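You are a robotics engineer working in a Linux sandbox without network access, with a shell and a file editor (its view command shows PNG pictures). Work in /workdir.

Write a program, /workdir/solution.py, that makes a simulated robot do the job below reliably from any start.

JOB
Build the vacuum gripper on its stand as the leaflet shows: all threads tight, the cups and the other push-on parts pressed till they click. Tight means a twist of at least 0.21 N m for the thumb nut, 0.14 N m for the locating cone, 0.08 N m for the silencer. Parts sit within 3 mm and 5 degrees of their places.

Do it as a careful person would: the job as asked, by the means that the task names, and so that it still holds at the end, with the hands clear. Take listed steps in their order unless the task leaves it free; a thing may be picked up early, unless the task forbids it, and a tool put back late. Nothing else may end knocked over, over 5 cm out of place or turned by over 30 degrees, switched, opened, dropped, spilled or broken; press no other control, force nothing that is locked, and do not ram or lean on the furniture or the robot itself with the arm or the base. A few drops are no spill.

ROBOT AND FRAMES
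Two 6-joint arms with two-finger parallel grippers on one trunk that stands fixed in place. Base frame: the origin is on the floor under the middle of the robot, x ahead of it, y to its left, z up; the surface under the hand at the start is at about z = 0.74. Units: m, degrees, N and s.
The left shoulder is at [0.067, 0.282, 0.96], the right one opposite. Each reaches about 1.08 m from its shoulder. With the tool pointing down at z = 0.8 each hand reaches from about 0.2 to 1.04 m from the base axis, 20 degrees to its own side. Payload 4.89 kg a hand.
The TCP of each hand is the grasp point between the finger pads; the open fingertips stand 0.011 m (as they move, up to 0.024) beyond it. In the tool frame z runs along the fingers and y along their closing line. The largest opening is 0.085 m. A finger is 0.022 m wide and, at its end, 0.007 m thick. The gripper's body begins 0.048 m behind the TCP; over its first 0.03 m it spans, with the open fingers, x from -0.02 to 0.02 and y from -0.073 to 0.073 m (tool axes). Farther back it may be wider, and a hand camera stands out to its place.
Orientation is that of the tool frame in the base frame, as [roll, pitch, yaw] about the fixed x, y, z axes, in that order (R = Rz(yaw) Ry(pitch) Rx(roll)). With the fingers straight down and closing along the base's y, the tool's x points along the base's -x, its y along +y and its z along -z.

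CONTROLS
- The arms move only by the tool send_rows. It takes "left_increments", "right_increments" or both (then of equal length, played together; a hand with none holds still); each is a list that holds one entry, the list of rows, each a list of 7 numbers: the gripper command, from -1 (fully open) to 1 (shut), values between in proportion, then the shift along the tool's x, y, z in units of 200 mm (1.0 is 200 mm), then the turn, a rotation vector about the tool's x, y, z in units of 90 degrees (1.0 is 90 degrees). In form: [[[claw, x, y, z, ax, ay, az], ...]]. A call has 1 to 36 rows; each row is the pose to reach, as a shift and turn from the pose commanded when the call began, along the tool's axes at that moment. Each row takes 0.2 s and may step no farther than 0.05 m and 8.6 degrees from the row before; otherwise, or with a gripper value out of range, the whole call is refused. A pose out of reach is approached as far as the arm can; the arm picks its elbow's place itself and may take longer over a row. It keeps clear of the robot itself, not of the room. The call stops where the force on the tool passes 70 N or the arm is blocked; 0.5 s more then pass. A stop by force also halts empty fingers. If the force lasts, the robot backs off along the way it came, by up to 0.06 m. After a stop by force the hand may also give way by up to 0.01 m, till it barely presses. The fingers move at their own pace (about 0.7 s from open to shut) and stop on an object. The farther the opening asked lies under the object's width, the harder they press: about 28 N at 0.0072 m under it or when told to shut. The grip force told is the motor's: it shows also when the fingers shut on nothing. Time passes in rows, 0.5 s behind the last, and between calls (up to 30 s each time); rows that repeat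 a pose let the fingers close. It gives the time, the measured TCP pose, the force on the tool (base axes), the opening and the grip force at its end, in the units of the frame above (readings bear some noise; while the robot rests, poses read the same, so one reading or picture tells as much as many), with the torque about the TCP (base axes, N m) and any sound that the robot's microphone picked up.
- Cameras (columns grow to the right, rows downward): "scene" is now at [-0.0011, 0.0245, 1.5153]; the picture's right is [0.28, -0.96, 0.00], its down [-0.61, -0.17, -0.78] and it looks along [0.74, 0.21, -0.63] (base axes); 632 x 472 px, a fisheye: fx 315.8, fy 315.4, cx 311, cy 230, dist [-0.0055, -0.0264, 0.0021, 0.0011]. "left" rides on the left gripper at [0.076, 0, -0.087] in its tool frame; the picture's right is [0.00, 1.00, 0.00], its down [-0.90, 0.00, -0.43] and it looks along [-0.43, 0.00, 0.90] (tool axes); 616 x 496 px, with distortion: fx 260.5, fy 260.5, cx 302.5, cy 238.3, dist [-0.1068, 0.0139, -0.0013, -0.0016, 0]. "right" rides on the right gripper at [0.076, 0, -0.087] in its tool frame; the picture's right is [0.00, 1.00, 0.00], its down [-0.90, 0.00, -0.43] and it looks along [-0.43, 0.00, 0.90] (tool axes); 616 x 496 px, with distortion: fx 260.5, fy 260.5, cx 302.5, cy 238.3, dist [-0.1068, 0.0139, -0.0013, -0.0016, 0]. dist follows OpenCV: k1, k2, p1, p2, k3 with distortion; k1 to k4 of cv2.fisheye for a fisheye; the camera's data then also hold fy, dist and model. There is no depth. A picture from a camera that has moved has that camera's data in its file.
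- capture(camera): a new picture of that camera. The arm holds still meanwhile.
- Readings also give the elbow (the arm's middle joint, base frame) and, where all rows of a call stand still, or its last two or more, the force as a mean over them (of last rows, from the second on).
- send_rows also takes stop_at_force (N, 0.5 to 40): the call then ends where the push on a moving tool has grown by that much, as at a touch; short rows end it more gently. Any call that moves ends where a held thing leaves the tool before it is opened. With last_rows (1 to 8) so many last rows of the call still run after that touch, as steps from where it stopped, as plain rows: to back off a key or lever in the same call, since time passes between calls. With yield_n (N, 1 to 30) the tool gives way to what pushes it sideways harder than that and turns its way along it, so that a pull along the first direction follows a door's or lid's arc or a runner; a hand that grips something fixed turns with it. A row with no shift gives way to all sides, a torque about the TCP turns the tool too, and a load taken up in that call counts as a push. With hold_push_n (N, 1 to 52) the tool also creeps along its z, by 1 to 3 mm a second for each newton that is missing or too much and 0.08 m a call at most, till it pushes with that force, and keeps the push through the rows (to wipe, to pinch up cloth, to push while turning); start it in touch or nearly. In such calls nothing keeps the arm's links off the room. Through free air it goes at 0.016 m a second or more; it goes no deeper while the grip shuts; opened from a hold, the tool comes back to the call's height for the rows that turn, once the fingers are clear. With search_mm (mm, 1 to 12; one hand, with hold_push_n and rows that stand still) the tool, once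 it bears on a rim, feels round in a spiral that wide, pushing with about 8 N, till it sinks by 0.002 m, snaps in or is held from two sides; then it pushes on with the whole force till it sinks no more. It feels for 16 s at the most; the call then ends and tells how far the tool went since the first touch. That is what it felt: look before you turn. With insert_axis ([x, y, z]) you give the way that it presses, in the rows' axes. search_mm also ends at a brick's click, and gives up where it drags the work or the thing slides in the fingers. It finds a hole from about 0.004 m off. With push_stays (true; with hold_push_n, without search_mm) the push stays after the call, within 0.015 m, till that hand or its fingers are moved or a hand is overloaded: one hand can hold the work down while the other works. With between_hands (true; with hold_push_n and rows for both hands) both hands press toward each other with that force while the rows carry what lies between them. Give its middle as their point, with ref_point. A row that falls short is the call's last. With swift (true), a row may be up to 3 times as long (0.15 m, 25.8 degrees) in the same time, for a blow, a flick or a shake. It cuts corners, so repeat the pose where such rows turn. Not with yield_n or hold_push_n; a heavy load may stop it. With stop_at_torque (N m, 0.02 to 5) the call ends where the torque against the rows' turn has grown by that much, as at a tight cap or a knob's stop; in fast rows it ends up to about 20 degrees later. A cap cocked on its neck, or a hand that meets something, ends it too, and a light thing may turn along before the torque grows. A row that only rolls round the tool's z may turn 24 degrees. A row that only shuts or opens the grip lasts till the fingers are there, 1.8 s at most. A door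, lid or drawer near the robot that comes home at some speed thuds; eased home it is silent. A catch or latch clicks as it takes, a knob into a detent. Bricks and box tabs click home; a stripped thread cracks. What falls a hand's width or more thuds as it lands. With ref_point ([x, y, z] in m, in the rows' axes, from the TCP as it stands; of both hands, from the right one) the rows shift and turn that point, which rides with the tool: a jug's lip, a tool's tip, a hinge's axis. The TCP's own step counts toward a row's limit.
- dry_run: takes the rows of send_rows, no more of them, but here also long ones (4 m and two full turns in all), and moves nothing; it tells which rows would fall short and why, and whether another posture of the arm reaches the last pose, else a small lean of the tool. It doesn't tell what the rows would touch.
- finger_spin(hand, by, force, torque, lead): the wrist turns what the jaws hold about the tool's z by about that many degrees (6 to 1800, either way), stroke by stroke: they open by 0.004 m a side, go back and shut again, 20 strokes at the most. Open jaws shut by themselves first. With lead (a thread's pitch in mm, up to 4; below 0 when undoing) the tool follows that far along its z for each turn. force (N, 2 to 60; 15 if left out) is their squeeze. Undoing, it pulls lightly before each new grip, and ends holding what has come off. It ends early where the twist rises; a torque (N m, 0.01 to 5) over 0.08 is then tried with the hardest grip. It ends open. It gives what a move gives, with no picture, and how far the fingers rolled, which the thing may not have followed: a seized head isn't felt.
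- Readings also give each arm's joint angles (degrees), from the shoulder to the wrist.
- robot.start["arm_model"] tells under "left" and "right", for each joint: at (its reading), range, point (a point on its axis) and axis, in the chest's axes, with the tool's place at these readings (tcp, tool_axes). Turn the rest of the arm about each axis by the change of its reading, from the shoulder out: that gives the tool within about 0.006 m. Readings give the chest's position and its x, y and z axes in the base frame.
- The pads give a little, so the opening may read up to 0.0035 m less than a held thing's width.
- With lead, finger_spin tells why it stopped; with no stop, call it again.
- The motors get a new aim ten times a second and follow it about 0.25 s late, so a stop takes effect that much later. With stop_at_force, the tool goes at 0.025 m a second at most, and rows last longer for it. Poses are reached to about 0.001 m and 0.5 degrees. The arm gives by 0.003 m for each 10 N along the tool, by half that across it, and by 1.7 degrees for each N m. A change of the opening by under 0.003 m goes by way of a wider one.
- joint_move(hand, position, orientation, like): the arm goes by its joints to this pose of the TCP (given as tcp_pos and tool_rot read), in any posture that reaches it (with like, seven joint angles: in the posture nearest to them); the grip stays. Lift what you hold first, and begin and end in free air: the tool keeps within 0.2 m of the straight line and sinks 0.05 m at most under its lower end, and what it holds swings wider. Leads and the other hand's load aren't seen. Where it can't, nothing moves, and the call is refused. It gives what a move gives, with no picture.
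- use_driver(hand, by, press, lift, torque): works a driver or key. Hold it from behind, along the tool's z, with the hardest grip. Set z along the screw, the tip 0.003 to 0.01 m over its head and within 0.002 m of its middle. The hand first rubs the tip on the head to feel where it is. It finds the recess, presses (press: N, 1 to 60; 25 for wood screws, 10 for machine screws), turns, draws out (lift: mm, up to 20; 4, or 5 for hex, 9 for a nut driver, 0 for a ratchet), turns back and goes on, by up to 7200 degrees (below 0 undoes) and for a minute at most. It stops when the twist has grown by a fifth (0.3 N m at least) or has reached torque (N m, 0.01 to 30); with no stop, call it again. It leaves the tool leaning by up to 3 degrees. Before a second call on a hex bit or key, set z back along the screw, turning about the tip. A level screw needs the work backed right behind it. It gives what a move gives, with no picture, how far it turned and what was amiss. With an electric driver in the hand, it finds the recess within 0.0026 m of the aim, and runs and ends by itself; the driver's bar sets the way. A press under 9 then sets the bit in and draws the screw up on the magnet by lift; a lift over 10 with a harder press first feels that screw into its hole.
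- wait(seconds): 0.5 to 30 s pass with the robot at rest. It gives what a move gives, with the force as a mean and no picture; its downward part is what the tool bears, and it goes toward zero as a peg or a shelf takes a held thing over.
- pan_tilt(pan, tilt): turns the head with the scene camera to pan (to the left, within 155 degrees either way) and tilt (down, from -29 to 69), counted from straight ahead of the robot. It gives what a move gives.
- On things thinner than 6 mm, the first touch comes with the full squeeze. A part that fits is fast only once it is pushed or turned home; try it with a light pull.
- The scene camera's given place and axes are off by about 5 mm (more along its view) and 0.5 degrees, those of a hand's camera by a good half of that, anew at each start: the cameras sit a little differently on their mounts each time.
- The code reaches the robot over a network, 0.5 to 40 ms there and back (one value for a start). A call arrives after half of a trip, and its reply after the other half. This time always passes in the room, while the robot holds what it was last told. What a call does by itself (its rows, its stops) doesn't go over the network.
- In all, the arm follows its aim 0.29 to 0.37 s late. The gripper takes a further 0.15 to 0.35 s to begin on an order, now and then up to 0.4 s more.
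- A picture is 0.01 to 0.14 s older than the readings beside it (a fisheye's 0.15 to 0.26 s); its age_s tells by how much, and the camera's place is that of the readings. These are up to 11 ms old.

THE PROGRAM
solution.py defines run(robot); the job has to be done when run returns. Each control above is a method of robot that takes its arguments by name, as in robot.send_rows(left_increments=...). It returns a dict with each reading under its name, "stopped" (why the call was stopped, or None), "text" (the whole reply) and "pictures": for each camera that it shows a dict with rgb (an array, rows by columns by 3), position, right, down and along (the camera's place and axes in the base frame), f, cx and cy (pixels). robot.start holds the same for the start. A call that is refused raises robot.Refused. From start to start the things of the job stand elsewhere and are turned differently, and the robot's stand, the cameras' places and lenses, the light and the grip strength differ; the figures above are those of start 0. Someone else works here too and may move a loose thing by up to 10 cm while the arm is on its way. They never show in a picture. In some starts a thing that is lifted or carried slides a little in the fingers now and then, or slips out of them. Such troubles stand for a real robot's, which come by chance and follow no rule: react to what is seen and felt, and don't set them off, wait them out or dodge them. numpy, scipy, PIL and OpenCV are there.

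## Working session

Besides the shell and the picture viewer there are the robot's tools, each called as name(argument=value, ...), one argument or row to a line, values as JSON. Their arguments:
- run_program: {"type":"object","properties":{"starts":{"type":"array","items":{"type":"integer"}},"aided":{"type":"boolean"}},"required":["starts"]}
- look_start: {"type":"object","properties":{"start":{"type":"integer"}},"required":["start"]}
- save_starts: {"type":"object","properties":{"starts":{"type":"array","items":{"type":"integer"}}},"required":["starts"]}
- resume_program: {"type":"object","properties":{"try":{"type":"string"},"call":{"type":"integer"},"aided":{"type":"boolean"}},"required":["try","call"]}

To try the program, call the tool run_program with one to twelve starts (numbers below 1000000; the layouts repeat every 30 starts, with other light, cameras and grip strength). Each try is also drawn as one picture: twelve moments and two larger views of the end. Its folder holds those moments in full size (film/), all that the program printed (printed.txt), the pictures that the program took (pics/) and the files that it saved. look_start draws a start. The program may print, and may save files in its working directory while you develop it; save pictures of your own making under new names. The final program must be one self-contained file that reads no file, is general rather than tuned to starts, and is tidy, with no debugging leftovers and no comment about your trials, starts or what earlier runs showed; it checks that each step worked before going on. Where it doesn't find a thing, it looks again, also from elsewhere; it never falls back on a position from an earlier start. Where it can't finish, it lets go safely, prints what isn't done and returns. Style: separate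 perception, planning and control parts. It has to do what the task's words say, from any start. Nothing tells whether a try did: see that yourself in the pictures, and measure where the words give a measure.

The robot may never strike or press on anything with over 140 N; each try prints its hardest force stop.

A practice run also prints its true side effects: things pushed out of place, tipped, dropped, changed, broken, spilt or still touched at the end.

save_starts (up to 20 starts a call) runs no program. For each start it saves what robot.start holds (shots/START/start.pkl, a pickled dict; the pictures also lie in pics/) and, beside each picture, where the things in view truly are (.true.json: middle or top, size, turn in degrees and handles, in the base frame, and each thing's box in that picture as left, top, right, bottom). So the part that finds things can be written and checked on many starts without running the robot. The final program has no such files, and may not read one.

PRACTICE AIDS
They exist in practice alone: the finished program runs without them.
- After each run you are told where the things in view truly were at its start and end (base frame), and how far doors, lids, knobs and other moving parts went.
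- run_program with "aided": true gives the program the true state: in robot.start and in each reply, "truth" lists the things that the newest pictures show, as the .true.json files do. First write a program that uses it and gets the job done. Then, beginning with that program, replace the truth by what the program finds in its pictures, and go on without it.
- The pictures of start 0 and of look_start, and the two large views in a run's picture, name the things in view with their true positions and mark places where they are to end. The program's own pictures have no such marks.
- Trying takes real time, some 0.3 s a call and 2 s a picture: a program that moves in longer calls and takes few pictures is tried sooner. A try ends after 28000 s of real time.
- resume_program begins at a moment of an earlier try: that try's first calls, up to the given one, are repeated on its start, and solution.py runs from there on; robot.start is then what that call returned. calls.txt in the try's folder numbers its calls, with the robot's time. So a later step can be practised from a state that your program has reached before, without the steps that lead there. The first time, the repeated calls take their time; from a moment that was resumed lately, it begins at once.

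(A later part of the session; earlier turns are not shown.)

```bash
cd /workdir; cat p/a_geometry.py p/b_kit.py
```

```text
"""Builds the vacuum gripper on its stand, step by step as the leaflet shows.

Parts of this file: geometry, the kit, perception, planning, control, the job.
Lengths are in metres (the kit's drawings in millimetres), angles in degrees.
"""
import functools
import itertools
import math
import re
from dataclasses import dataclass, field

import cv2
import numpy as np
from scipy import ndimage
from scipy.spatial.transform import Rotation

# ======================================================================================
# Geometry
# ======================================================================================

MM = 0.001
TABLE = 0.74
UP = np.array([0.0, 0.0, 1.0])


def frame(place=(0, 0, 0), turn=(0, 0, 0)):
    """A 4 x 4 pose from a place and a rotation vector."""
    pose = np.eye(4)
    pose[:3, :3] = cv2.Rodrigues(np.radians(np.array(turn, float)))[0]
    pose[:3, 3] = place
    return pose


def inverse(pose):
    return np.linalg.inv(pose)


def apply(pose, points):
    return np.asarray(points) @ pose[:3, :3].T + pose[:3, 3]


def apply_each(poses, points):
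    return points @ poses[:, :3, :3].transpose(0, 2, 1) + poses[:, None, :3, 3]


def shifted(pose, by):
    return frame(by) @ pose


def raised(pose, by):
    return shifted(pose, by * UP)


def turn_of(pose):
    """The rotation vector of a pose."""
    return Rotation.from_matrix(pose[:3, :3]).as_rotvec(degrees=True)


def wrap(angle):
    return (angle + 180) % 360 - 180


def heading(vector):
    return math.degrees(math.atan2(vector[1], vector[0]))


def distance(a, b):
    """Level distance between two poses."""
    return math.hypot(a[0, 3] - b[0, 3], a[1, 3] - b[1, 3])


def tool_pose(place, yaw, pitch=0.0):
    """The tool with a level closing line. At yaw 0 the camera is on the robot's side;
    a positive pitch points the fingers away from the camera's side."""
    return frame(place, (0, 0, yaw)) @ frame(turn=(0, 180 - pitch, 0))


def yaw_pitch(tool):
    yaw = heading(tool[:3, 1]) - 90
    ahead = tool[0, 2] * math.cos(math.radians(yaw)) + tool[1, 2] * math.sin(math.radians(yaw))
    return wrap(yaw), math.degrees(math.atan2(ahead, -tool[2, 2]))


def line(start, goal, step, turn=8.0):
    """Poses from start to goal, no farther apart than the step and the turn."""
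    change = inverse(start) @ goal
    shift, rotation = change[:3, 3], turn_of(change)
    count = max(1, math.ceil(np.linalg.norm(shift) / step), math.ceil(np.linalg.norm(rotation) / turn))
    return [start @ frame(shift * share, rotation * share) for share in np.arange(1, count + 1) / count]


def fingertip(gap):
    """How far the fingertips stand beyond the TCP at this opening."""
    return math.sqrt(0.0571 ** 2 - (gap / 2 - 0.0054) ** 2) - 0.0324


class Arm:
    """Closed-form reach of one arm, from the model that the robot gives. It takes one pose or a stack of them."""

    ROLL_LIMIT = 171

    def __init__(self, start, side):
        model = start["arm_model"][side]
        points = np.array(model["point"]) + start["chest position"]
        across, along = np.array(model["axis"][1]), np.array(model["axis"][6])
        tcp = np.array(model["tcp"]) + start["chest position"]
        self.base = points[0]
        self.outward = np.sign(self.base[1])
        self.offset = float((points[6] - points[0]) @ across)
        self.upper = float(np.linalg.norm(np.cross(points[3] - points[1], across)))
        self.fore = float(np.linalg.norm(np.cross(points[4] - points[3], across)))
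        self.wrist = float(np.linalg.norm(np.cross(points[6] - points[5], along)))
        self.hand = abs(float((tcp - points[5]) @ along))

    def _wrist(self, tool):
        """The normal of the arm's plane, the wrist's centre, and the way of the link that leads to it."""
        centre = tool[..., :3, 3] - self.hand * tool[..., :3, 2]
        x, y = centre[..., 0] - self.base[0], centre[..., 1] - self.base[1]
        azimuth = np.arctan2(y, x) - np.arcsin(np.clip(self.offset / np.hypot(x, y), -1, 1))
        normal = np.stack([-np.sin(azimuth), np.cos(azimuth), 0 * azimuth], axis=-1)
        link = np.cross(tool[..., :3, 2], normal)
        return normal, centre, link / np.linalg.norm(link, axis=-1, keepdims=True)

    def azimuth(self, tool):
        return heading(self._wrist(tool)[0]) - 90

    def slack(self, tool):
        """By how much the arm could stretch farther."""
        normal, centre, link = self._wrist(tool)
        return self.upper + self.fore - np.linalg.norm(centre - self.wrist * link - self.offset * normal - self.base, axis=-1)

    def roll(self, tool):
        """The last joint's angle, counted like a yaw."""
        link = self._wrist(tool)[2]
        return np.degrees(np.arctan2(-(link * tool[..., :3, 1]).sum(-1), -(link * tool[..., :3, 0]).sum(-1)))

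    def drawn_in(self, tool, slack=0.003):
        """The pose, moved toward the arm's base as far as needed to reach it."""
        for _ in range(6):
            lack = slack - self.slack(tool)
            if lack <= 1e-4:
                break
            inward = (self.base - tool[:3, 3]) * (1, 1, 0)
            tool = shifted(tool, inward * lack / np.linalg.norm(inward))
        return tool

    def underside(self, tool):
        """Points under the wrist's three housings and the end of the forearm."""
        normal, centre, link = self._wrist(tool)
        bend = centre - self.wrist * link
        corners = [bend - (self.offset + 0.02) * normal, bend, bend - 0.02 * link, centre, centre + 0.07 * tool[..., :3, 2]]
        spine = np.concatenate([np.linspace(a, b, 4, axis=-2) for a, b in zip(corners, corners[1:])], axis=-2)
        rim = [(0.048 * math.cos(angle), 0.048 * math.sin(angle), -0.04) for angle in np.radians(range(0, 360, 45))]
        return np.concatenate([spine + offset for offset in [(0, 0, -0.058), *rim]], axis=-2)

    def between(self, start, goal, step=0.045):
        """Poses from start to goal, which turn the way that the last joint allows."""
        ends = []
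        for pose in (start, goal):
            (yaw, pitch), azimuth = yaw_pitch(pose), self.azimuth(pose)
            ends.append(np.array([*pose[:3, 3], azimuth + self.roll(pose) + wrap(yaw - azimuth - self.roll(pose)), pitch]))
        change = ends[1] - ends[0]
        count = max(1, math.ceil(np.linalg.norm(change[:3]) / step), math.ceil(math.hypot(*change[3:]) / 8))
        stops = [ends[0] + change * (i + 1) / count for i in range(count)]
        return [tool_pose(stop[:3], stop[3], stop[4]) for stop in stops]


# ======================================================================================
# The kit: what the things look like, and where the leaflet puts them
# ======================================================================================

class Box:
    """A block with its edges along the axes of its thing."""

    def __init__(self, paint, xs, ys, zs):
        self.paint = paint
        self.low, self.high = np.sort([xs, ys, zs]).T * MM
        self.faces = np.prod(self.high - self.low) / (self.high - self.low)
        self.area = 2 * self.faces.sum()

    def skin(self, count, chance):
        """Random points on the surface, with their normals."""
        points = chance.uniform(self.low, self.high, (count, 3))
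        normals = np.eye(3)[chance.choice(3, count, p=self.faces / self.faces.sum())] * chance.choice([-1, 1], (count, 1))
        return np.where(normals > 0, self.high, np.where(normals < 0, self.low, points)), normals

    def depth(self, eye, rays, grow=0.0):
        """After how many lengths of each ray it enters the solid; infinite for a miss."""
        enter, leave = 0.0, np.inf
        for axis in range(3):
            along = np.where(rays[..., axis] == 0, 1e-9, rays[..., axis])
            a, b = (self.low[axis] - grow - eye[..., axis]) / along, (self.high[axis] + grow - eye[..., axis]) / along
            enter, leave = np.maximum(enter, np.minimum(a, b)), np.minimum(leave, np.maximum(a, b))
        return np.where(enter < leave, enter, np.inf)

    def edges(self, eye):
        """Rows of point, tangent and weight along the edges that face the eye."""
        rows = [np.zeros((0, 7))]
        for axis, first, second in itertools.product(range(3), (0, 1), (0, 1)):
            sides = ((axis + 1) % 3, first), ((axis + 2) % 3, second)
            facing = sum(eye[k] > self.high[k] if upper else eye[k] < self.low[k] for k, upper in sides)
            if facing:
                count = max(1, int((self.high - self.low)[axis] / 0.003))
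                share = np.zeros((count, 3))
                share[:, axis] = (np.arange(count) + 0.5) / count
                for k, upper in sides:
                    share[:, k] = upper
                rows.append(np.c_[self.low + share * (self.high - self.low), np.tile(np.eye(3)[axis], (count, 1)),
                                  np.full(count, 1.0 if facing == 1 else 0.3)])
        return np.vstack(rows)


class Turned:
    """A solid of revolution about an upright axis, from its radii at rising heights."""

    def __init__(self, paint, profile, x=0.0, y=0.0):
        self.paint = paint
        self.axis = np.array([x, y, 0.0]) * MM
        self.profile = np.array([(0, profile[0][1]), *profile, (0, profile[-1][1])], float) * MM
        radius = self.profile[:, 0].max()
        self.low = self.axis + (-radius, -radius, self.profile[0, 1])
        self.high = self.axis + (radius, radius, self.profile[-1, 1])
        self.steps = np.diff(self.profile, axis=0)
        self.area = np.pi * (self.profile[1:, 0] + self.profile[:-1, 0]) @ np.hypot(*self.steps.T)

    def _points(self, radius, height, angle):
        return self.axis + np.c_[radius * np.cos(angle), radius * np.sin(angle), height + 0 * angle]

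    def skin(self, count, chance):
        share = np.linspace(0, 1, 40, endpoint=False)[:, None, None]
        line = (self.profile[:-1] + share * self.steps).transpose(1, 0, 2).reshape(-1, 2)
        swept = np.cumsum(line[:, 0] * np.repeat(np.hypot(*self.steps.T), 40))
        picks = np.searchsorted(swept, (np.arange(count) + chance.random()) / max(count, 1) * swept[-1])
        (radius, height), band = line[picks].T, picks // 40
        angle = 2.39996 * np.arange(count)
        outward, rise = (self.steps[band] / np.hypot(*self.steps[band].T)[:, None]).T
        return self._points(radius, height, angle), np.c_[rise * np.cos(angle), rise * np.sin(angle), -outward]

    def depth(self, eye, rays, grow=0.0):
        x, y, z = np.moveaxis(eye - self.axis, -1, 0)
        dx, dy, dz = np.moveaxis(rays, -1, 0)
        dz = np.where(dz == 0, 1e-9, dz)
        nearest = np.inf
        for (radius, foot), (outward, rise) in zip(self.profile, self.steps):
            if rise > 0:
                a, b = (foot - grow - z) / dz, (foot + rise + grow - z) / dz
                enter, leave = np.maximum(np.minimum(a, b), 0), np.maximum(a, b)
                slope = outward / (rise + 2 * max(grow, 0))
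                wide, widening = radius + grow + slope * (z - foot + max(grow, 0)), slope * dz
                square, linear = dx * dx + dy * dy - widening ** 2, x * dx + y * dy - wide * widening
                constant = x * x + y * y - wide ** 2
                with np.errstate(all="ignore"):
                    side = constant / (np.sqrt(linear ** 2 - square * constant) - linear)
                hit = np.where((square * enter + 2 * linear) * enter + constant < 0, enter, side)
                nearest = np.minimum(nearest, np.where((hit >= enter) & (hit < leave), hit, np.inf))
        return nearest

    def edges(self, eye):
        x, y, z = eye - self.axis
        away, toward = math.hypot(x, y) + 1e-9, math.atan2(y, x)
        rows = [np.zeros((0, 7))]
        for index, (radius, height) in enumerate(self.profile[1:-1], 1):
            angle = np.linspace(0, 2 * np.pi, max(12, int(radius * 4000)), endpoint=False)
            below, above = (rise * (away * np.cos(angle - toward) - radius) > outward * (z - height)
                            for outward, rise in self.steps[index - 1:index + 1])
            angle = angle[below != above]
            rows.append(np.c_[self._points(radius, height, angle), -np.sin(angle), np.cos(angle), 0 * angle, 1 + 0 * angle])
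            outward, rise = self.steps[index]
            cosine = (radius + outward * (z - height) / rise) / away if rise > 0 else 1
            share = np.arange(0.0007, rise, 0.0015) / max(rise, 1e-9)
            for side in (-1, 1) if abs(cosine) < 1 else ():
                angle = toward + side * math.acos(cosine) + 0 * share
                rows.append(np.c_[self._points(radius + share * outward, height + share * rise, angle),
                                  outward * np.cos(angle), outward * np.sin(angle), rise + 0 * angle, 1 + 0 * angle])
        return np.vstack(rows)


def stud(paint, x, y, radius, foot, top):
    return Turned(paint, [(radius, foot), (radius, top - 0.7), (radius - 0.7, top)], x, y)


def hole(x, y, radius, level):
    return Turned("dark", [(radius, level), (radius, level + 0.05)], x, y)


class Kind:
    """A shape that stands on z = 0. The pads take it across its y, `width` apart, with the fingertips
    `grip` over its foot. `keys` are the solids that tell its two ends apart."""

    def __init__(self, name, solids, keys=(), width=0.0, grip=0.0, lean=0.0):
        self.name, self.solids, self.keys = name, [*solids, *keys], list(keys)
        self.width, self.grip, self.lean = width * MM, grip * MM, lean
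        self.round = isinstance(solids[0], Turned)
        self.low = np.min([solid.low for solid in self.solids], axis=0)
        self.high = np.max([solid.high for solid in self.solids], axis=0)
        self.middle = (self.low + self.high) / 2
        self.radius = float(np.linalg.norm(self.high - self.middle))
        self.hull = self.skin(600)[0]
        self.samples = self.skin(round(50 + 1800 * self.radius))

    def skin(self, count):
        """Points on the outside, their normals and their paints."""
        chance, area = np.random.default_rng(0), sum(solid.area for solid in self.solids)
        pieces = []
        for solid in self.solids:
            points, normals = solid.skin(round(count * solid.area / area), chance)
            free = self.depth(points + 0.00002 * normals, normals) > 0
            pieces.append((points[free], normals[free], np.full(free.sum(), list(PAINTS).index(solid.paint))))
        return [np.concatenate(column) for column in zip(*pieces)]

    def depth(self, eye, rays, grow=0.0):
        return functools.reduce(np.minimum, (solid.depth(eye, rays, grow) for solid in self.solids))

    def resting(self, tilt=0.0):
        """Its pose with its middle over the origin, tilted about its y and lying on z = 0."""
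        if self.lean:
            return frame(turn=(0, self.lean, 0))
        pose = frame(turn=(0, tilt, 0)) @ frame(-self.middle)
        return raised(pose, -apply(pose, self.hull)[:, 2].min())


@dataclass(eq=False)
class Thing:
    kind: Kind
    pose: np.ndarray

    @property
    def middle(self):
        return apply(self.pose, self.kind.middle)

    @property
    def tilt(self):
        return math.degrees(math.acos(np.clip(self.pose[2, 2], -1, 1)))

    @property
    def hull(self):
        return apply(self.pose, self.kind.hull)

    def depth(self, eye, rays, grow=0.0):
        return self.kind.depth(apply(inverse(self.pose), eye), rays @ self.pose[:3, :3], grow)


#PAINTS#

STAND = Kind("stand", [
    Box("dark", (-60, 60), (-66, 66), (32.5, 43.5)), Box("teal", (-68.8, 68.8), (-66.7, 66.7), (0, 4.6)),
    Turned("dark", [(35, 4.6), (35, 32.5)]), Turned("steel", [(5, 43.5), (5, 57)], -30, -35), Turned("steel", [(3.5, 43.5), (3.5, 57)], 30, 35),
], keys=[Turned("steel", [(3.6, 57), (3.6, 59.3)], -30, -35), Turned("steel", [(2.1, 57), (2.1, 59.3)], 30, 35)])
LEAFLET = Kind("leaflet", [Box("paper", (0, 2), (-216, 216), (0, 303))], lean=28)
PROP = Kind("leaflet's prop", [Box("paper", (2, 170), (-216, 216), (0, 200))])
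BEAM = Kind("beam", [
    Box("orange", (-45, 45), (-65, 65), (0, 5.6)), Box("bar", (-160.4, 160.4), (-17.5, 17.5), (5.6, 25.3)),
    *[stud("steel", 88 * side, 0, 3.9, 25.3, 51.1) for side in (-1, 1)],
    *[stud("steel", 144 * side, 0, 3.7, 25.3, 34.9) for side in (-1, 1)],
    *[Box("dark", (x + 14 * side, x + 18.9 * side), (-17.5, 17.5), (25.3, 33.6)) for x in (-88, 88) for side in (-1, 1)],
], keys=[
    hole(-30, -35, 5.5, 5.6), hole(30, 35, 4, 5.6), stud("brass", -18, 50, 4.9, 5.6, 16.6), stud("steel", 18, -50, 3.9, 5.6, 16.6),
    stud("steel", -25, 0, 2.9, 25.3, 35.3), stud("steel", 25, 0, 4.8, 25.3, 35.3),
], width=36, grip=10)
CROSS_ARM = Kind("cross arm", [
    Box("blue", (-107.8, 107.8), (-12.9, 12.9), (0, 13.3)), hole(0, 0, 4.7, 13.3),
    *[Turned("steel", [(5.4, 18), (5.4, 42.7)], 92 * side) for side in (-1, 1)],
    *[stud("brass", 92 * side, 0, 3.1, 42.7, 51.6) for side in (-1, 1)],
    *[Turned("brass", [(9, 13.3), (9, 18)], 92 * side) for side in (-1, 1)],
], width=26, grip=4)
EJECTOR = Kind("ejector", [Box("red", (-39.6, 39.6), (-14.6, 14.6), (0, 26.7))],
               keys=[stud("brass", -25, 0, 2.9, 26.7, 36.7), stud("steel", 25, 0, 4.7, 26.7, 36.7)], width=30, grip=7)
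NUT = Kind("thumb nut", [Turned("brass", [(9.1, 0), (9.1, 5.5), (13.2, 5.5), (13.2, 19)]), hole(0, 0, 4.2, 19)], width=27.5, grip=4)
SILENCER = Kind("silencer", [Turned("grey", [(10.3, 0), (10.3, 30.7), (8, 39.3)])], width=20.7, grip=10)
FILTER = Kind("filter", [Turned("green", [(12.8, 0), (12.8, 28.7), (9, 33)])], width=26, grip=7)
PLUG = Kind("plug", [Turned("brass", [(10.2, 0), (10.2, 29.2), (6.5, 32.2), (6.5, 36.9), (7.6, 38.9), (7.6, 41.9), (5.6, 44.9)])],
            width=20.7, grip=12)
SENSOR = Kind("sensor", [Turned("yellow", [(8.9, 0), (8.9, 53), (6.9, 55)]), hole(0, 0, 6, 55)], width=17.7, grip=20)
CONE = Kind("cone", [Turned("white", [(11.9, 0), (11.9, 49.7), (3.9, 69.6)])], width=24, grip=24)
SPRING = Kind("spring", [Turned("coil", [(8, 0), (8, 23)])], width=17.2, grip=5)
CUP = Kind("cup", [Turned("dark", [(11.1, 0), (11.1, 5.6), (17.3, 15.2), (10.8, 24.6), (19.5, 28.5), (19.5, 29.5)])], width=35.5, grip=7)


def gripper(gap):
    """The hand's outline at this opening, in the tool's frame: the fingers first."""
    half, tip = gap / MM / 2, fingertip(gap) / MM
    pieces = [((-11, 11), (half, half + 7), (tip - 38, tip)), ((-11, 11), (half, half + 13), (tip - 38, tip - 6)),
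              ((-14, 14), (half, half + 32), (tip - 52, tip - 38)), ((-20, 20), (min(half, 30), 75), (-95, tip - 50))]
    fingers = [Box("dark", xs, np.multiply(ys, side), zs) for xs, ys, zs in pieces for side in (-1, 1)]
    return fingers + [Box("dark", (-20, 20), (-38, 38), (-97, -48)), Box("dark", (-38, 38), (-38, 38), (-160, -97)),
                      Box("dark", (-56, -30), (-17, 17), (-122, -82))]


CAMERA_HOUSING = [Box("dark", (62, 92), (-25, 25), (-110, -82)), Box("dark", (38, 62), (-20, 20), (-112, -90))]


@dataclass(eq=False)
class Step:
    """One part of the leaflet: it goes to `seat` on the part of the step `host`, over a pin that rises
    `entry` above the seat. The joint is "rest", "loose", "click" or "thread"."""
    name: str
    kind: Kind
    host: "Step"
    seat: np.ndarray
    joint: str
    entry: float
    torque: float = 0.0
    lead: float = 0.0


def leaflet_steps():
    def step(name, kind, host, place, joint, entry, turn=0, **thread):
        steps.append(Step(name, kind, host, frame(np.array(place) * MM, (0, 0, turn)), joint, entry * MM, **thread))
        return steps[-1]

    steps, ends = [], {"left": -1, "right": 1}
    beam = step("beam", BEAM, None, (0, 0, 45), "rest", 15)
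    arms = {end: step(f"{end} cross arm", CROSS_ARM, beam, (88 * sign, 0, 26), "loose", 26, 90) for end, sign in ends.items()}
    for end, sign in ends.items():
        step(f"{end} thumb nut", NUT, beam, (88 * sign, 0, 40), "thread", 12, torque=0.21, lead=1.25)
    ejector = step("ejector", EJECTOR, beam, (0, 0, 26), "click", 10)
    step("silencer", SILENCER, ejector, (-25, 0, 27.5), "thread", 10, torque=0.08, lead=1.0)
    step("filter", FILTER, ejector, (25, 0, 27.5), "click", 10)
    step("plug", PLUG, beam, (-18, 50, 6), "click", 11)
    step("sensor", SENSOR, beam, (18, -50, 6), "click", 10)
    for end, sign in ends.items():
        step(f"{end} cone", CONE, beam, (144 * sign, 0, 26), "thread", 10, torque=0.14, lead=1.25)
    for kind, height, joint, entry in ((SPRING, 20, "loose", 32), (CUP, 44, "click", 8.5)):
        for (end, arm), number in itertools.product(arms.items(), (1, 2)):
            step(f"{kind.name} {number} on the {end} cross arm", kind, arm, (92 * (-1) ** number, 0, height), joint, entry)
    return steps


STEPS = leaflet_steps()


class Scene:
    """What is known to be where."""

    def __init__(self):
        self.bench = self.stand = None
        self.fixtures, self.loose, self.built = [], [], {}

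    @property
    def things(self):
        return [*self.fixtures, *([self.stand] if self.stand else []), *self.built.values(), *self.loose]

    def without(self, *things):
        return [thing for thing in self.things if thing not in things]

    def host(self, step):
        return self.built[step.host] if step.host else self.stand

    def seat(self, step):
        """Where a step's part belongs, also while its host is not yet in place."""
        if step.host and step.host not in self.built:
            return self.seat(step.host) @ step.seat
        return self.host(step).pose @ step.seat

    def carried_by(self, step):
        """A step's part and all that is built on it."""
        return [self.built[step], *(thing for other in self.built if other.host is step for thing in self.carried_by(other))]

    def to_come(self, before=None):
        """The parts that are still to be built, up to the last of a kind, at their seats."""
        last = max(index for index, step in enumerate(STEPS) if before in (None, step.kind))
        return [Thing(step.kind, self.seat(step)) for step in STEPS[:last + (before is None)] if step not in self.built]

    def lacking(self):
        """The kinds of the parts whose whereabouts are not known."""
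        kinds = [step.kind for step in STEPS if step not in self.built]
        for part in self.loose:
            kinds.remove(part.kind)
        return kinds

    def inland(self, points):
        """How far points lie inside the bench's edge."""
        return (self.bench.kind.high - abs(apply(inverse(self.bench.pose), points)))[..., :2].min(-1)
```

```bash
cd /workdir; cat p/c_perception.py
```

```text
# ======================================================================================
# Perception
# ======================================================================================

SHADE_AXES = np.arange(-1.8, 2.6, 0.05), np.arange(-2.6, 2.0, 0.05), np.arange(-2.8, 1.6, 0.15)


def shades(image):
    """Each pixel's redness, blueness and lightness, as logarithms and counted from the bench's."""
    red, green, blue = cv2.split(cv2.log(image.astype(np.float32) + 8))
    layers = red - green, blue - green, (red + green + blue) / 3
    bench = (abs(layers[0] + layers[1] + 0.34) < 0.18) & (layers[2] > 3.9)
    return [layer - (np.median(layer[bench][::7]) if bench.any() else 0) for layer in layers]


@functools.cache
def likelihoods():
    """For each paint and shade, how much less likely that paint is than the likeliest, as a logarithm."""
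    tables = []
    for mixture in PAINTS.values():
        density = 0.0
        for weight, *shape in mixture:
            bells = [np.exp(-0.5 * ((axis - mean) / spread) ** 2) / spread for axis, mean, spread in zip(SHADE_AXES, shape[:3], shape[3:])]
            density = density + weight * np.einsum("i,j,k->ijk", *bells)
        tables.append(np.log(density + 0.5).ravel().astype(np.float32))
    return np.maximum(tables - np.max(tables, axis=0), -6).astype(np.float16)


def in_sight(middles, radius):
    """Whether balls, given in a camera's frame, may show in its picture and are near enough to tell much."""
    return (np.linalg.norm(middles, axis=-1) < 0.45 + radius) & (abs(middles[..., :2]).max(-1) < 1.4 * middles[..., 2] + 2 * radius)


class Camera:
    """A hand's camera: its lens, and how it sits on the tool."""

    def __init__(self, picture, tool):
        self.shape = picture["rgb"].shape[:2]
        self.focal, self.centre = np.array([picture["f"], picture["fy"]]), np.array([picture["cx"], picture["cy"]]) - 0.5
        self.bend = np.array(picture["dist"], float)
        pose = frame(picture["position"])
        pose[:3, :3] = Rotation.from_matrix(np.array([picture["right"], picture["down"], picture["along"]]).T).as_matrix()
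        self.mount = inverse(tool) @ pose
        matrix = np.array([[self.focal[0], 0, self.centre[0]], [0, self.focal[1], self.centre[1]], [0, 0, 1]])
        pixels = np.indices(self.shape, np.float32)[::-1].reshape(2, -1).T.reshape(-1, 1, 2).copy()
        flat = cv2.undistortPointsIter(pixels, matrix, self.bend, None, None, (cv2.TERM_CRITERIA_COUNT, 12, 0))
        self.rays = np.dstack([flat.reshape(*self.shape, 2), np.ones(self.shape, np.float32)])

    def project(self, points):
        """The pixels of points in the camera's frame."""
        k1, k2, p1, p2, k3 = map(float, self.bend)
        ahead = np.maximum(points[..., 2], 0.002)
        x, y = points[..., 0] / ahead, points[..., 1] / ahead
        square = x * x + y * y
        scale = 1 + square * (k1 + square * (k2 + square * k3)) + 2 * p1 * y + 2 * p2 * x
        return np.stack([(x * scale + p2 * square) * float(self.focal[0]) + float(self.centre[0]),
                         (y * scale + p1 * square) * float(self.focal[1]) + float(self.centre[1])], axis=-1)


class View:
    """One picture from a hand, and how much of it the known things explain."""

    def __init__(self, camera, rgb, tool, gap):
        self.camera, self.tool = camera, tool
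        self.image = cv2.GaussianBlur(rgb, (0, 0), 0.6)
        self.hand = Thing(Kind("hand", gripper(gap)), tool)
        self.shades = np.zeros(camera.shape, np.int32)
        for layer, axis in zip(shades(self.image), SHADE_AXES):
            self.shades = self.shades * len(axis) + np.clip(np.rint((layer - axis[0]) / (axis[1] - axis[0])), 0, len(axis) - 1).astype(np.int32)
        self.free = self.known = None

    @property
    def pose(self):
        return self.tool @ self.camera.mount

    def project(self, points):
        return self.camera.project(apply(inverse(self.pose), points))

    def cell(self, pixels, border=0):
        """Array indices of pixels, and which of them lie in the picture."""
        rows, columns = self.camera.shape
        u, v = pixels[..., 0], pixels[..., 1]
        inside = (u >= border) & (u <= columns - 1 - border) & (v >= border) & (v <= rows - 1 - border)
        return ((np.clip(v, 0, rows - 1) + 0.5).astype(np.int32), (np.clip(u, 0, columns - 1) + 0.5).astype(np.int32)), inside

    def may_show(self, thing):
        return in_sight(apply(inverse(self.pose), thing.middle), thing.kind.radius)

    def likelihood(self, paint, where=slice(None)):
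        return likelihoods()[list(PAINTS).index(paint)][self.shades[where]]

    def trace(self, thing, solid, grow):
        """The window of the picture in which a solid may show, and its depth there."""
        local = inverse(thing.pose) @ self.pose
        lattice = np.array(list(itertools.product(*np.linspace(solid.low - grow, solid.high + grow, 3).T)))
        pixels = self.camera.project(apply(inverse(local), lattice))
        first, last = (np.clip(corner, 0, self.camera.shape[::-1]).astype(int) for corner in (pixels.min(0) - 4, pixels.max(0) + 5))
        window = slice(first[1], last[1]), slice(first[0], last[0])
        return window, solid.depth(local[:3, 3].astype(np.float32), self.camera.rays[window] @ local[:3, :3].T.astype(np.float32), grow)

    def explain(self, bench, things):
        """Starts afresh: `free` is how far each ray over the bench runs unhindered, `known` how well its pixel is explained."""
        self.free, self.known = np.zeros(self.camera.shape, np.float16), np.maximum(self.likelihood("bench"), -4)
        window, depth = self.trace(bench, bench.kind.solids[0], 0)
        self.free[window] = np.where(np.isfinite(depth), np.inf, 0)
        for thing in [self.hand, *things]:
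            self.add(thing)

    def add(self, thing):
        for solid in thing.kind.solids:
            window, depth = self.trace(thing, solid, 0.012 if solid.paint == "paper" else 0.003)
            self.free[window] = np.minimum(self.free[window], depth * (1e-3 if solid.paint == "paper" else 1))
            self.known[window] = np.where(np.isfinite(depth), np.maximum(self.known[window], self.likelihood(solid.paint, window)), self.known[window])

    def shows_bench_for(self, thing):
        """Whether the bare bench shows where the thing should be."""
        points, _, paints = thing.kind.samples
        where, inside = self.cell(self.project(apply(thing.pose, points)))
        bare = self.likelihood("bench", where) > likelihoods()[paints, self.shades[where]] + 3
        return self.may_show(thing) and (inside & bare).mean() > 0.6


def find_bench(views):
    """The bench's top: the largest patch of its colour in the plane of the table."""
    cell, corner = 0.006, np.array([0.3, -1.1])
    grid = np.dstack([*(np.indices((230, 370)) * cell + corner[:, None, None]), np.full((230, 370), TABLE)])
    green = np.zeros(grid.shape[:2], np.uint8)
    for view in views:
        where, inside = view.cell(view.project(grid))
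        green += inside & (np.linalg.norm(grid - view.pose[:3, 3], axis=2) < 0.6) & (view.likelihood("bench", where) > view.likelihood("grey", where) + 4)
    labels, _ = ndimage.label(ndimage.binary_opening(green > 0, iterations=3))
    patch = np.argwhere(labels == np.bincount(labels.ravel())[1:].argmax() + 1)
    middle, sides, turn = cv2.minAreaRect((patch * cell + corner).astype(np.float32))
    xs, ys = (np.array([-1, 1]) * (side / 2 - 0.018) / MM for side in sides)
    return Thing(Kind("bench", [Box("bench", xs, ys, (-1, 0))]), frame((*middle, TABLE), (0, 0, turn)))


def evidence(views, kind, poses):
    """For each pose: how much better the pictures are explained with such a thing, from 1 (wholly) down."""
    points, normals, paints = kind.samples
    total, seen = np.zeros((2, len(poses)))
    for view in views:
        local = (inverse(view.pose) @ poses).astype(np.float32)
        near = in_sight(local[:, :3, :3] @ kind.middle + local[:, :3, 3], kind.radius)
        local = local[near]
        turned = local[:, :3, :3].transpose(0, 2, 1)
        places = (points + MM * normals).astype(np.float32) @ turned + local[:, None, :3, 3]
        where, inside = view.cell(view.camera.project(places))
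        facing = np.maximum(-np.einsum("hnk,hnk->hn", normals.astype(np.float32) @ turned, places), 0)
        facing *= (inside & (places[..., 2] < view.free[where])) / np.sqrt(np.einsum("hnk,hnk->hn", places, places))
        gain = likelihoods()[paints, view.shades[where]].astype(np.float32) - view.known[where]
        total[near] += (facing * gain).sum(1)
        seen[near] += facing.sum(1)
    return total / (seen + (3 if kind is LEAFLET else 0.1) * len(points)) / 4


def turned_about(poses, pivot, turns):
    """Poses, each turned about a point of its own by a rotation vector in the base's axes."""
    rotations = Rotation.from_rotvec(turns, degrees=True).as_matrix()
    result = poses.copy()
    result[:, :3, :3] = rotations @ poses[:, :3, :3]
    result[:, :3, 3] += (poses[:, :3, :3] - result[:, :3, :3]) @ pivot
    return result


def guesses(views, kind, tilts, aloft, chance):
    """Poses that put a point of the thing on a pixel of its colour that nothing explains yet."""
    points, _, paints = kind.samples
    paint = kind.solids[0].paint
    points = points[paints == list(PAINTS).index(paint)]
    eyes, rays = [], []
    for view in views:
        open_to_view = view.free > 0 if aloft else np.isinf(view.free)
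        found = view.camera.rays[::2, ::2][(open_to_view & (view.likelihood(paint) - view.known > 2))[::2, ::2]]
        rays.append(found @ view.pose[:3, :3].T)
        eyes.append(np.tile(view.pose[:3, 3], (len(found), 1)))
    eyes, rays = np.vstack(eyes), np.vstack(rays)
    count = (4000 if aloft else 1200) if len(rays) else 0
    picks = chance.integers(max(len(rays), 1), size=count)
    poses = np.array([kind.resting(tilt) for tilt in tilts])[chance.integers(len(tilts), size=count)]
    poses = turned_about(poses, kind.middle, chance.uniform(-1, 1, (count, 1)) * (30 if kind is LEAFLET else 180) * UP)
    poses[:, 2, 3] += TABLE + (chance.uniform(0, 0.1, count) if aloft else 0)
    marks = np.einsum("hij,hj->hi", poses[:, :3, :3], points[chance.integers(len(points), size=count)]) + poses[:, :3, 3]
    poses[:, :3, 3] += eyes[picks] + rays[picks] * (marks[:, 2:] - eyes[picks, 2:]) / rays[picks, 2:] - marks
    return poses


def find(views, kind, tilts=(0,), aloft=False):
    """The pose that the pictures speak for most, and how clearly. With `aloft` it need not lie on the bench."""
    chance = np.random.default_rng(1)
    poses = guesses(views, kind, tilts, aloft, chance)
    if not len(poses):
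        return None, 0.0
    merits = np.concatenate([evidence(views, kind, poses[first:first + 500]) for first in range(0, len(poses), 500)])
    return climb(views, kind, poses[np.argsort(-merits)[:10]], aloft)


def climb(views, kind, best, aloft=False):
    """Improves the poses by ever smaller random steps, and gives the best with its evidence."""
    chance = np.random.default_rng(2)
    for spread in (0.3, 0.2, 0.15, 0.1, 0.06, 0.04, 0.02, 0.01):
        shifts, turns = chance.normal(size=(2, len(best) * 40, 3)) * spread * chance.random((2, len(best) * 40, 1))
        shifts[::40] = turns[::40] = 0
        poses = turned_about(np.repeat(best, 40, axis=0), kind.middle, np.degrees(turns) * (aloft, aloft, 1))
        poses[:, :3, 3] += shifts * kind.radius * (1, 1, aloft)
        merits = evidence(views, kind, poses)
        winners = merits.reshape(-1, 40).argmax(1) + 40 * np.arange(len(best))
        winners = winners[np.argsort(-merits[winners])][:max(2, len(best) - 3)]
        best = poses[winners]
    return best[0], float(merits[winners[0]])


def edge_offsets(image, pixels, normals, span):
    """How far along its normal the likeliest edge lies from each pixel, and how strong it is."""
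    offsets = np.arange(-span - 1, span + 1.01, 0.5)
    lines = pixels[:, None] + offsets[:, None] * normals[:, None]
    profile = sum(cv2.remap(image, (lines + aside * normals[:, None, ::-1] * (1, -1)).astype(np.float32), None, cv2.INTER_CUBIC)
                  .astype(np.float32) for aside in (-0.8, 0, 0.8)) / 3
    slope = np.linalg.norm(profile[:, 2:] - profile[:, :-2], axis=2)
    before, here, after, offsets = slope[:, :-2], slope[:, 1:-1], slope[:, 2:], offsets[2:-2]
    merit = np.where((here >= before) & (here > after), here, 0) * np.exp(-0.5 * (offsets / (0.6 * span)) ** 2)
    peak = np.arange(len(pixels)), merit.argmax(1)
    between = 0.25 * (before - after)[peak] / np.minimum((before - 2 * here + after)[peak], -1e-6)
    return offsets[peak[1]] + between, here[peak] * (merit[peak] > 0)


def sightings(view, thing, scene, span, solids=None, focus=None):
    """The thing's visible edge points, their normals in the picture, the offsets of the edges found, and weights."""
    eye = view.pose[:3, 3]
    rows = np.vstack([solid.edges(apply(inverse(thing.pose), eye)) for solid in solids or thing.kind.solids])
    points = apply(thing.pose, rows[:, :3])
    keep = view.cell(view.project(points), span + 3)[1] & (np.linalg.norm(points - eye, axis=1) < 0.4)
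    if focus is not None:
        keep &= np.linalg.norm(points - focus, axis=1) < 0.09
    rows, points = rows[keep], points[keep]
    rays, keep = points - eye, np.ones(len(points), bool)
    squared = np.einsum("nk,nk->n", rays, rays)
    for other in [view.hand, *scene]:
        toward = other.middle - eye
        near = np.linalg.norm(np.clip(rays @ toward / squared, 0, 1)[:, None] * rays - toward, axis=1) < other.kind.radius + 0.002
        if near.any():
            keep[near] &= other.depth(eye, rays[near], 0.001 if other is view.hand else -0.0003) > 1
    rows, points = rows[keep], points[keep]
    if not len(points):
        return points, np.zeros((0, 2)), np.zeros(0), np.zeros(0)
    pixels, tangents = view.project(points), rows[:, 3:6] @ thing.pose[:3, :3].T
    normals = (view.project(points + 1e-4 * tangents / np.linalg.norm(tangents, axis=1)[:, None]) - pixels)[:, ::-1] * (1, -1)
    normals /= np.linalg.norm(normals, axis=1)[:, None] + 1e-12
    offsets, strength = edge_offsets(view.image, pixels, normals, span)
    return points, normals, offsets, rows[:, 6] * np.minimum(strength / 25, 1) * (strength > 6)


@dataclass
class Body:
    """Things that move as one. `slack` is how far (mm) and by how many degrees it may be off,
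    along and about the axes of `pivot`."""
    things: list
    slack: tuple
    pivot: np.ndarray = None
    focus: np.ndarray = None
    moved: np.ndarray = field(default_factory=lambda: np.zeros(6))
    support: float = 0.0


def refine(views, bodies, scene, spans=(6, 3, 2), cameras=()):
    """Moves the bodies, and tunes the given cameras, till the outlines lie on the pictures' edges."""
    camera_slack = (3, 3, 3, 0.5, 0.5, 0.5)
    slack = np.concatenate([*(body.slack for body in bodies), *(camera_slack for _ in cameras)]) + 1e-4
    moved = np.zeros(len(slack))
    for span in spans:
        blocks, pivots = [], [frame(body.things[0].middle) if body.pivot is None else body.pivot for body in bodies]
        for (index, body), view in itertools.product(enumerate(bodies), views):
            for thing in filter(view.may_show, body.things):
                points, normals, offsets, weights = sightings(view, thing, scene, span, focus=body.focus)
                if len(points) < 4:
                    continue
                pixels = view.project(points)
                per_mm = np.stack([((view.project(points + 0.1 * MM * axis) - pixels) * normals).sum(1) * 10 for axis in np.eye(3)], 1)
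                columns, slopes = list(range(6 * index, 6 * index + 6)), [twist_slopes(points, per_mm, pivots[index])]
                if view.camera in cameras:
                    first = 6 * (len(bodies) + cameras.index(view.camera))
                    columns += range(first, first + 6)
                    slopes.append(-twist_slopes(points, per_mm, view.pose))
                blocks.append((index, np.array(columns), np.hstack(slopes), offsets, weights))
        step, fitting = np.zeros(len(slack)), np.zeros((len(bodies), 2))
        for tolerance in (span, span / 2, span / 3, span / 4, span / 4, span / 4):
            matrix, vector, fitting = np.diag(slack ** -2.0), -moved / slack ** 2, 0 * fitting
            for index, columns, slopes, offsets, weights in blocks:
                misses = offsets - slopes @ step[columns]
                weighted = slopes.T * weights / (1 + (misses / tolerance) ** 2) ** 1.5
                matrix[np.ix_(columns, columns)] += weighted @ slopes
                vector[columns] += weighted @ offsets
                fitting[index] += ((weights > 0) & (abs(misses) < 1)).sum(), len(weights)
            step = np.linalg.solve(matrix, vector)
        moved += step
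        for index, (body, pivot) in enumerate(zip(bodies, pivots)):
            twist = step[6 * index:6 * index + 6]
            motion = pivot @ frame(twist[:3] * MM, twist[3:]) @ inverse(pivot)
            body.moved, body.support = moved[6 * index:6 * index + 6], fitting[index, 0] / (fitting[index, 1] + 10)
            for thing in body.things:
                thing.pose = motion @ thing.pose
        for camera, change in zip(cameras, step[6 * len(bodies):].reshape(-1, 6)):
            camera.mount = camera.mount @ frame(change[:3] * MM, change[3:])


def twist_slopes(points, per_mm, pivot):
    """Pixels per mm and per degree of a motion along and about the pivot's axes."""
    levers = np.cross((points - pivot[:3, 3]) / MM, per_mm) * math.radians(1)
    return np.hstack([per_mm @ pivot[:3, :3], levers @ pivot[:3, :3]])


def match(views, thing, scene, solids=None):
    """How well a thing's outline, or that of some of its solids, lies on the pictures' edges."""
    fitting = count = 0
    for view in filter(lambda view: view.may_show(thing), views):
        _, _, offsets, weights = sightings(view, thing, scene, 3, solids)
        fitting, count = fitting + (weights * np.exp(-(offsets / 0.8) ** 2)).sum(), count + len(weights)
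    return fitting / (count + 10)


def explain(views, scene, things):
    for view in views:
        view.explain(scene.bench, things)


def settle_ends(views, thing, scene):
    """Turns a thing end for end if its pins, studs and holes match better so."""
    other = Thing(thing.kind, thing.pose @ frame(turn=(0, 0, 180)))
    thing.pose = max(thing, other, key=lambda one: match(views, one, [one, *scene.without(thing)], thing.kind.keys)).pose


def find_fixtures(views, scene):
    """Finds the bench, the leaflet and the stand; tells whether all are there."""
    scene.bench = find_bench(views)
    explain(views, scene, [])
    pose, clearness = find(views, LEAFLET)
    if clearness < 0.05:
        return False
    leaflet = Thing(LEAFLET, pose)
    refine(views, [Body([leaflet], (30, 30, 0, 0, 0, 5))], [leaflet], (16, 10, 6, 3))
    scene.fixtures = [leaflet, Thing(PROP, frame(leaflet.pose[:3, 3], (0, 0, heading(leaflet.pose[:, 1]) - 90)))]
    explain(views, scene, scene.fixtures)
    pose, clearness = find(views, STAND)
    scene.stand = Thing(STAND, pose) if clearness > 0.25 else None
    return scene.stand is not None


def orient_stand(views, scene):
    """The stand is nearly square: tries its four turns, with a leaning to the one that the leaflet draws."""
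    stands = [Thing(STAND, scene.stand.pose @ frame(turn=(0, 0, turn))) for turn in range(0, 360, 90)]
    for stand in stands:
        refine(views, [Body([stand], (5, 5, 0, 0, 0, 3))], [stand, *scene.without(scene.stand)], (6, 4, 3))
    scene.stand = max(stands, key=lambda stand: match(views, stand, [stand], STAND.keys) - 0.03 * stand.pose[1, 0])


def track_assembly(views, scene, step=None):
    """Follows the beam, which has play on its pins, and then the part that carries a step's seat."""
    if STEPS[0] in scene.built:
        refine(views, [Body(scene.carried_by(STEPS[0]), (0.7, 0.7, 0, 0, 0, 1), scene.seat(STEPS[0]))], scene.things, (8, 5, 3))
    if step and step.host:
        slack = (0.4, 0.4, 0, 0, 0, 1.5 if step.host.kind is CROSS_ARM else 0.3)
        body = Body(scene.carried_by(step.host), slack, scene.seat(step.host), scene.seat(step)[:3, 3])
        refine(views, [body], scene.things, (6 if step.host.kind is CROSS_ARM else 3, 3, 2))


def track_loose(views, scene, part):
    """Finds a part exactly, near where it was; tells whether it is there."""
    explain(views, scene, scene.without(part))
    pose, clearness = climb(views, part.kind, part.pose[None])
    if clearness < 0.25:
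        return False
    if part.kind is SPRING or distance(pose, part.pose) > 0.002 + 0.03 * part.kind.radius:
        part.pose = pose
    refine(views, [Body([part], (1.5, 1.5, 0, 0, 0, 2))], scene.things, (3, 2) if part.kind is SPRING else (5, 3, 2))
    return True


def track_height(views, scene, part, shifts, slack, pivot=None):
    """Finds a part that may be higher or lower than believed, by one of the shifts."""
    rest, tries = scene.without(part), [Thing(part.kind, raised(part.pose, shift)) for shift in shifts]
    merits = [match(views, thing, [thing, *rest]) - 0.7 * abs(shift) for thing, shift in zip(tries, shifts)]
    part.pose = tries[np.argmax(merits)].pose
    refine(views, [Body([part], slack, pivot)], [part, *rest], (3, 2))
    return max(merits)


def take_stock(views, scene, cameras=()):
    """Checks the parts that are known and looks for all others. Gives the kinds of those that are still missing."""
    track_assembly(views, scene)
    explain(views, scene, [*scene.fixtures, scene.stand])

    def accept(thing, present):
        for view in views if present else ():
            view.add(thing)
        return present

    for step in [step for step in STEPS if step in scene.built]:
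        part = scene.built[step]
        if not accept(part, step.host in (None, *scene.built) and evidence(views, part.kind, part.pose[None])[0] > -0.1):
            del scene.built[step]
    scene.loose = [part for part in scene.loose if accept(part, evidence(views, part.kind, part.pose[None])[0] > 0.35)]
    for kinds in ((BEAM, CROSS_ARM, EJECTOR), (CONE, SENSOR, FILTER, PLUG, NUT, CUP, SILENCER, SPRING)):
        for kind in [kind for kind in kinds for _ in range(scene.lacking().count(kind))]:
            pose, clearness = find(views, kind)
            if clearness > 0.4 and scene.inland(pose[:3, 3]) > -0.01:
                scene.loose.append(Thing(kind, pose))
                accept(scene.loose[-1], True)
        large = [scene.stand, *(part for part in scene.loose if not part.kind.round)]
        if BEAM in kinds:
            refine(views, [Body([thing], (5, 5, 0, 0, 0, 3)) for thing in large], scene.things, (10, 7, 4, 3), cameras)
            explain(views, scene, scene.things)
    refine(views, [Body([thing], (1, 1, 0, 0, 0, 1)) for thing in [scene.stand, *scene.loose]], scene.things, (4, 3, 2), cameras)
    for part in scene.loose:
        if part.kind.keys:
            settle_ends(views, part, scene)
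    return scene.lacking()
```

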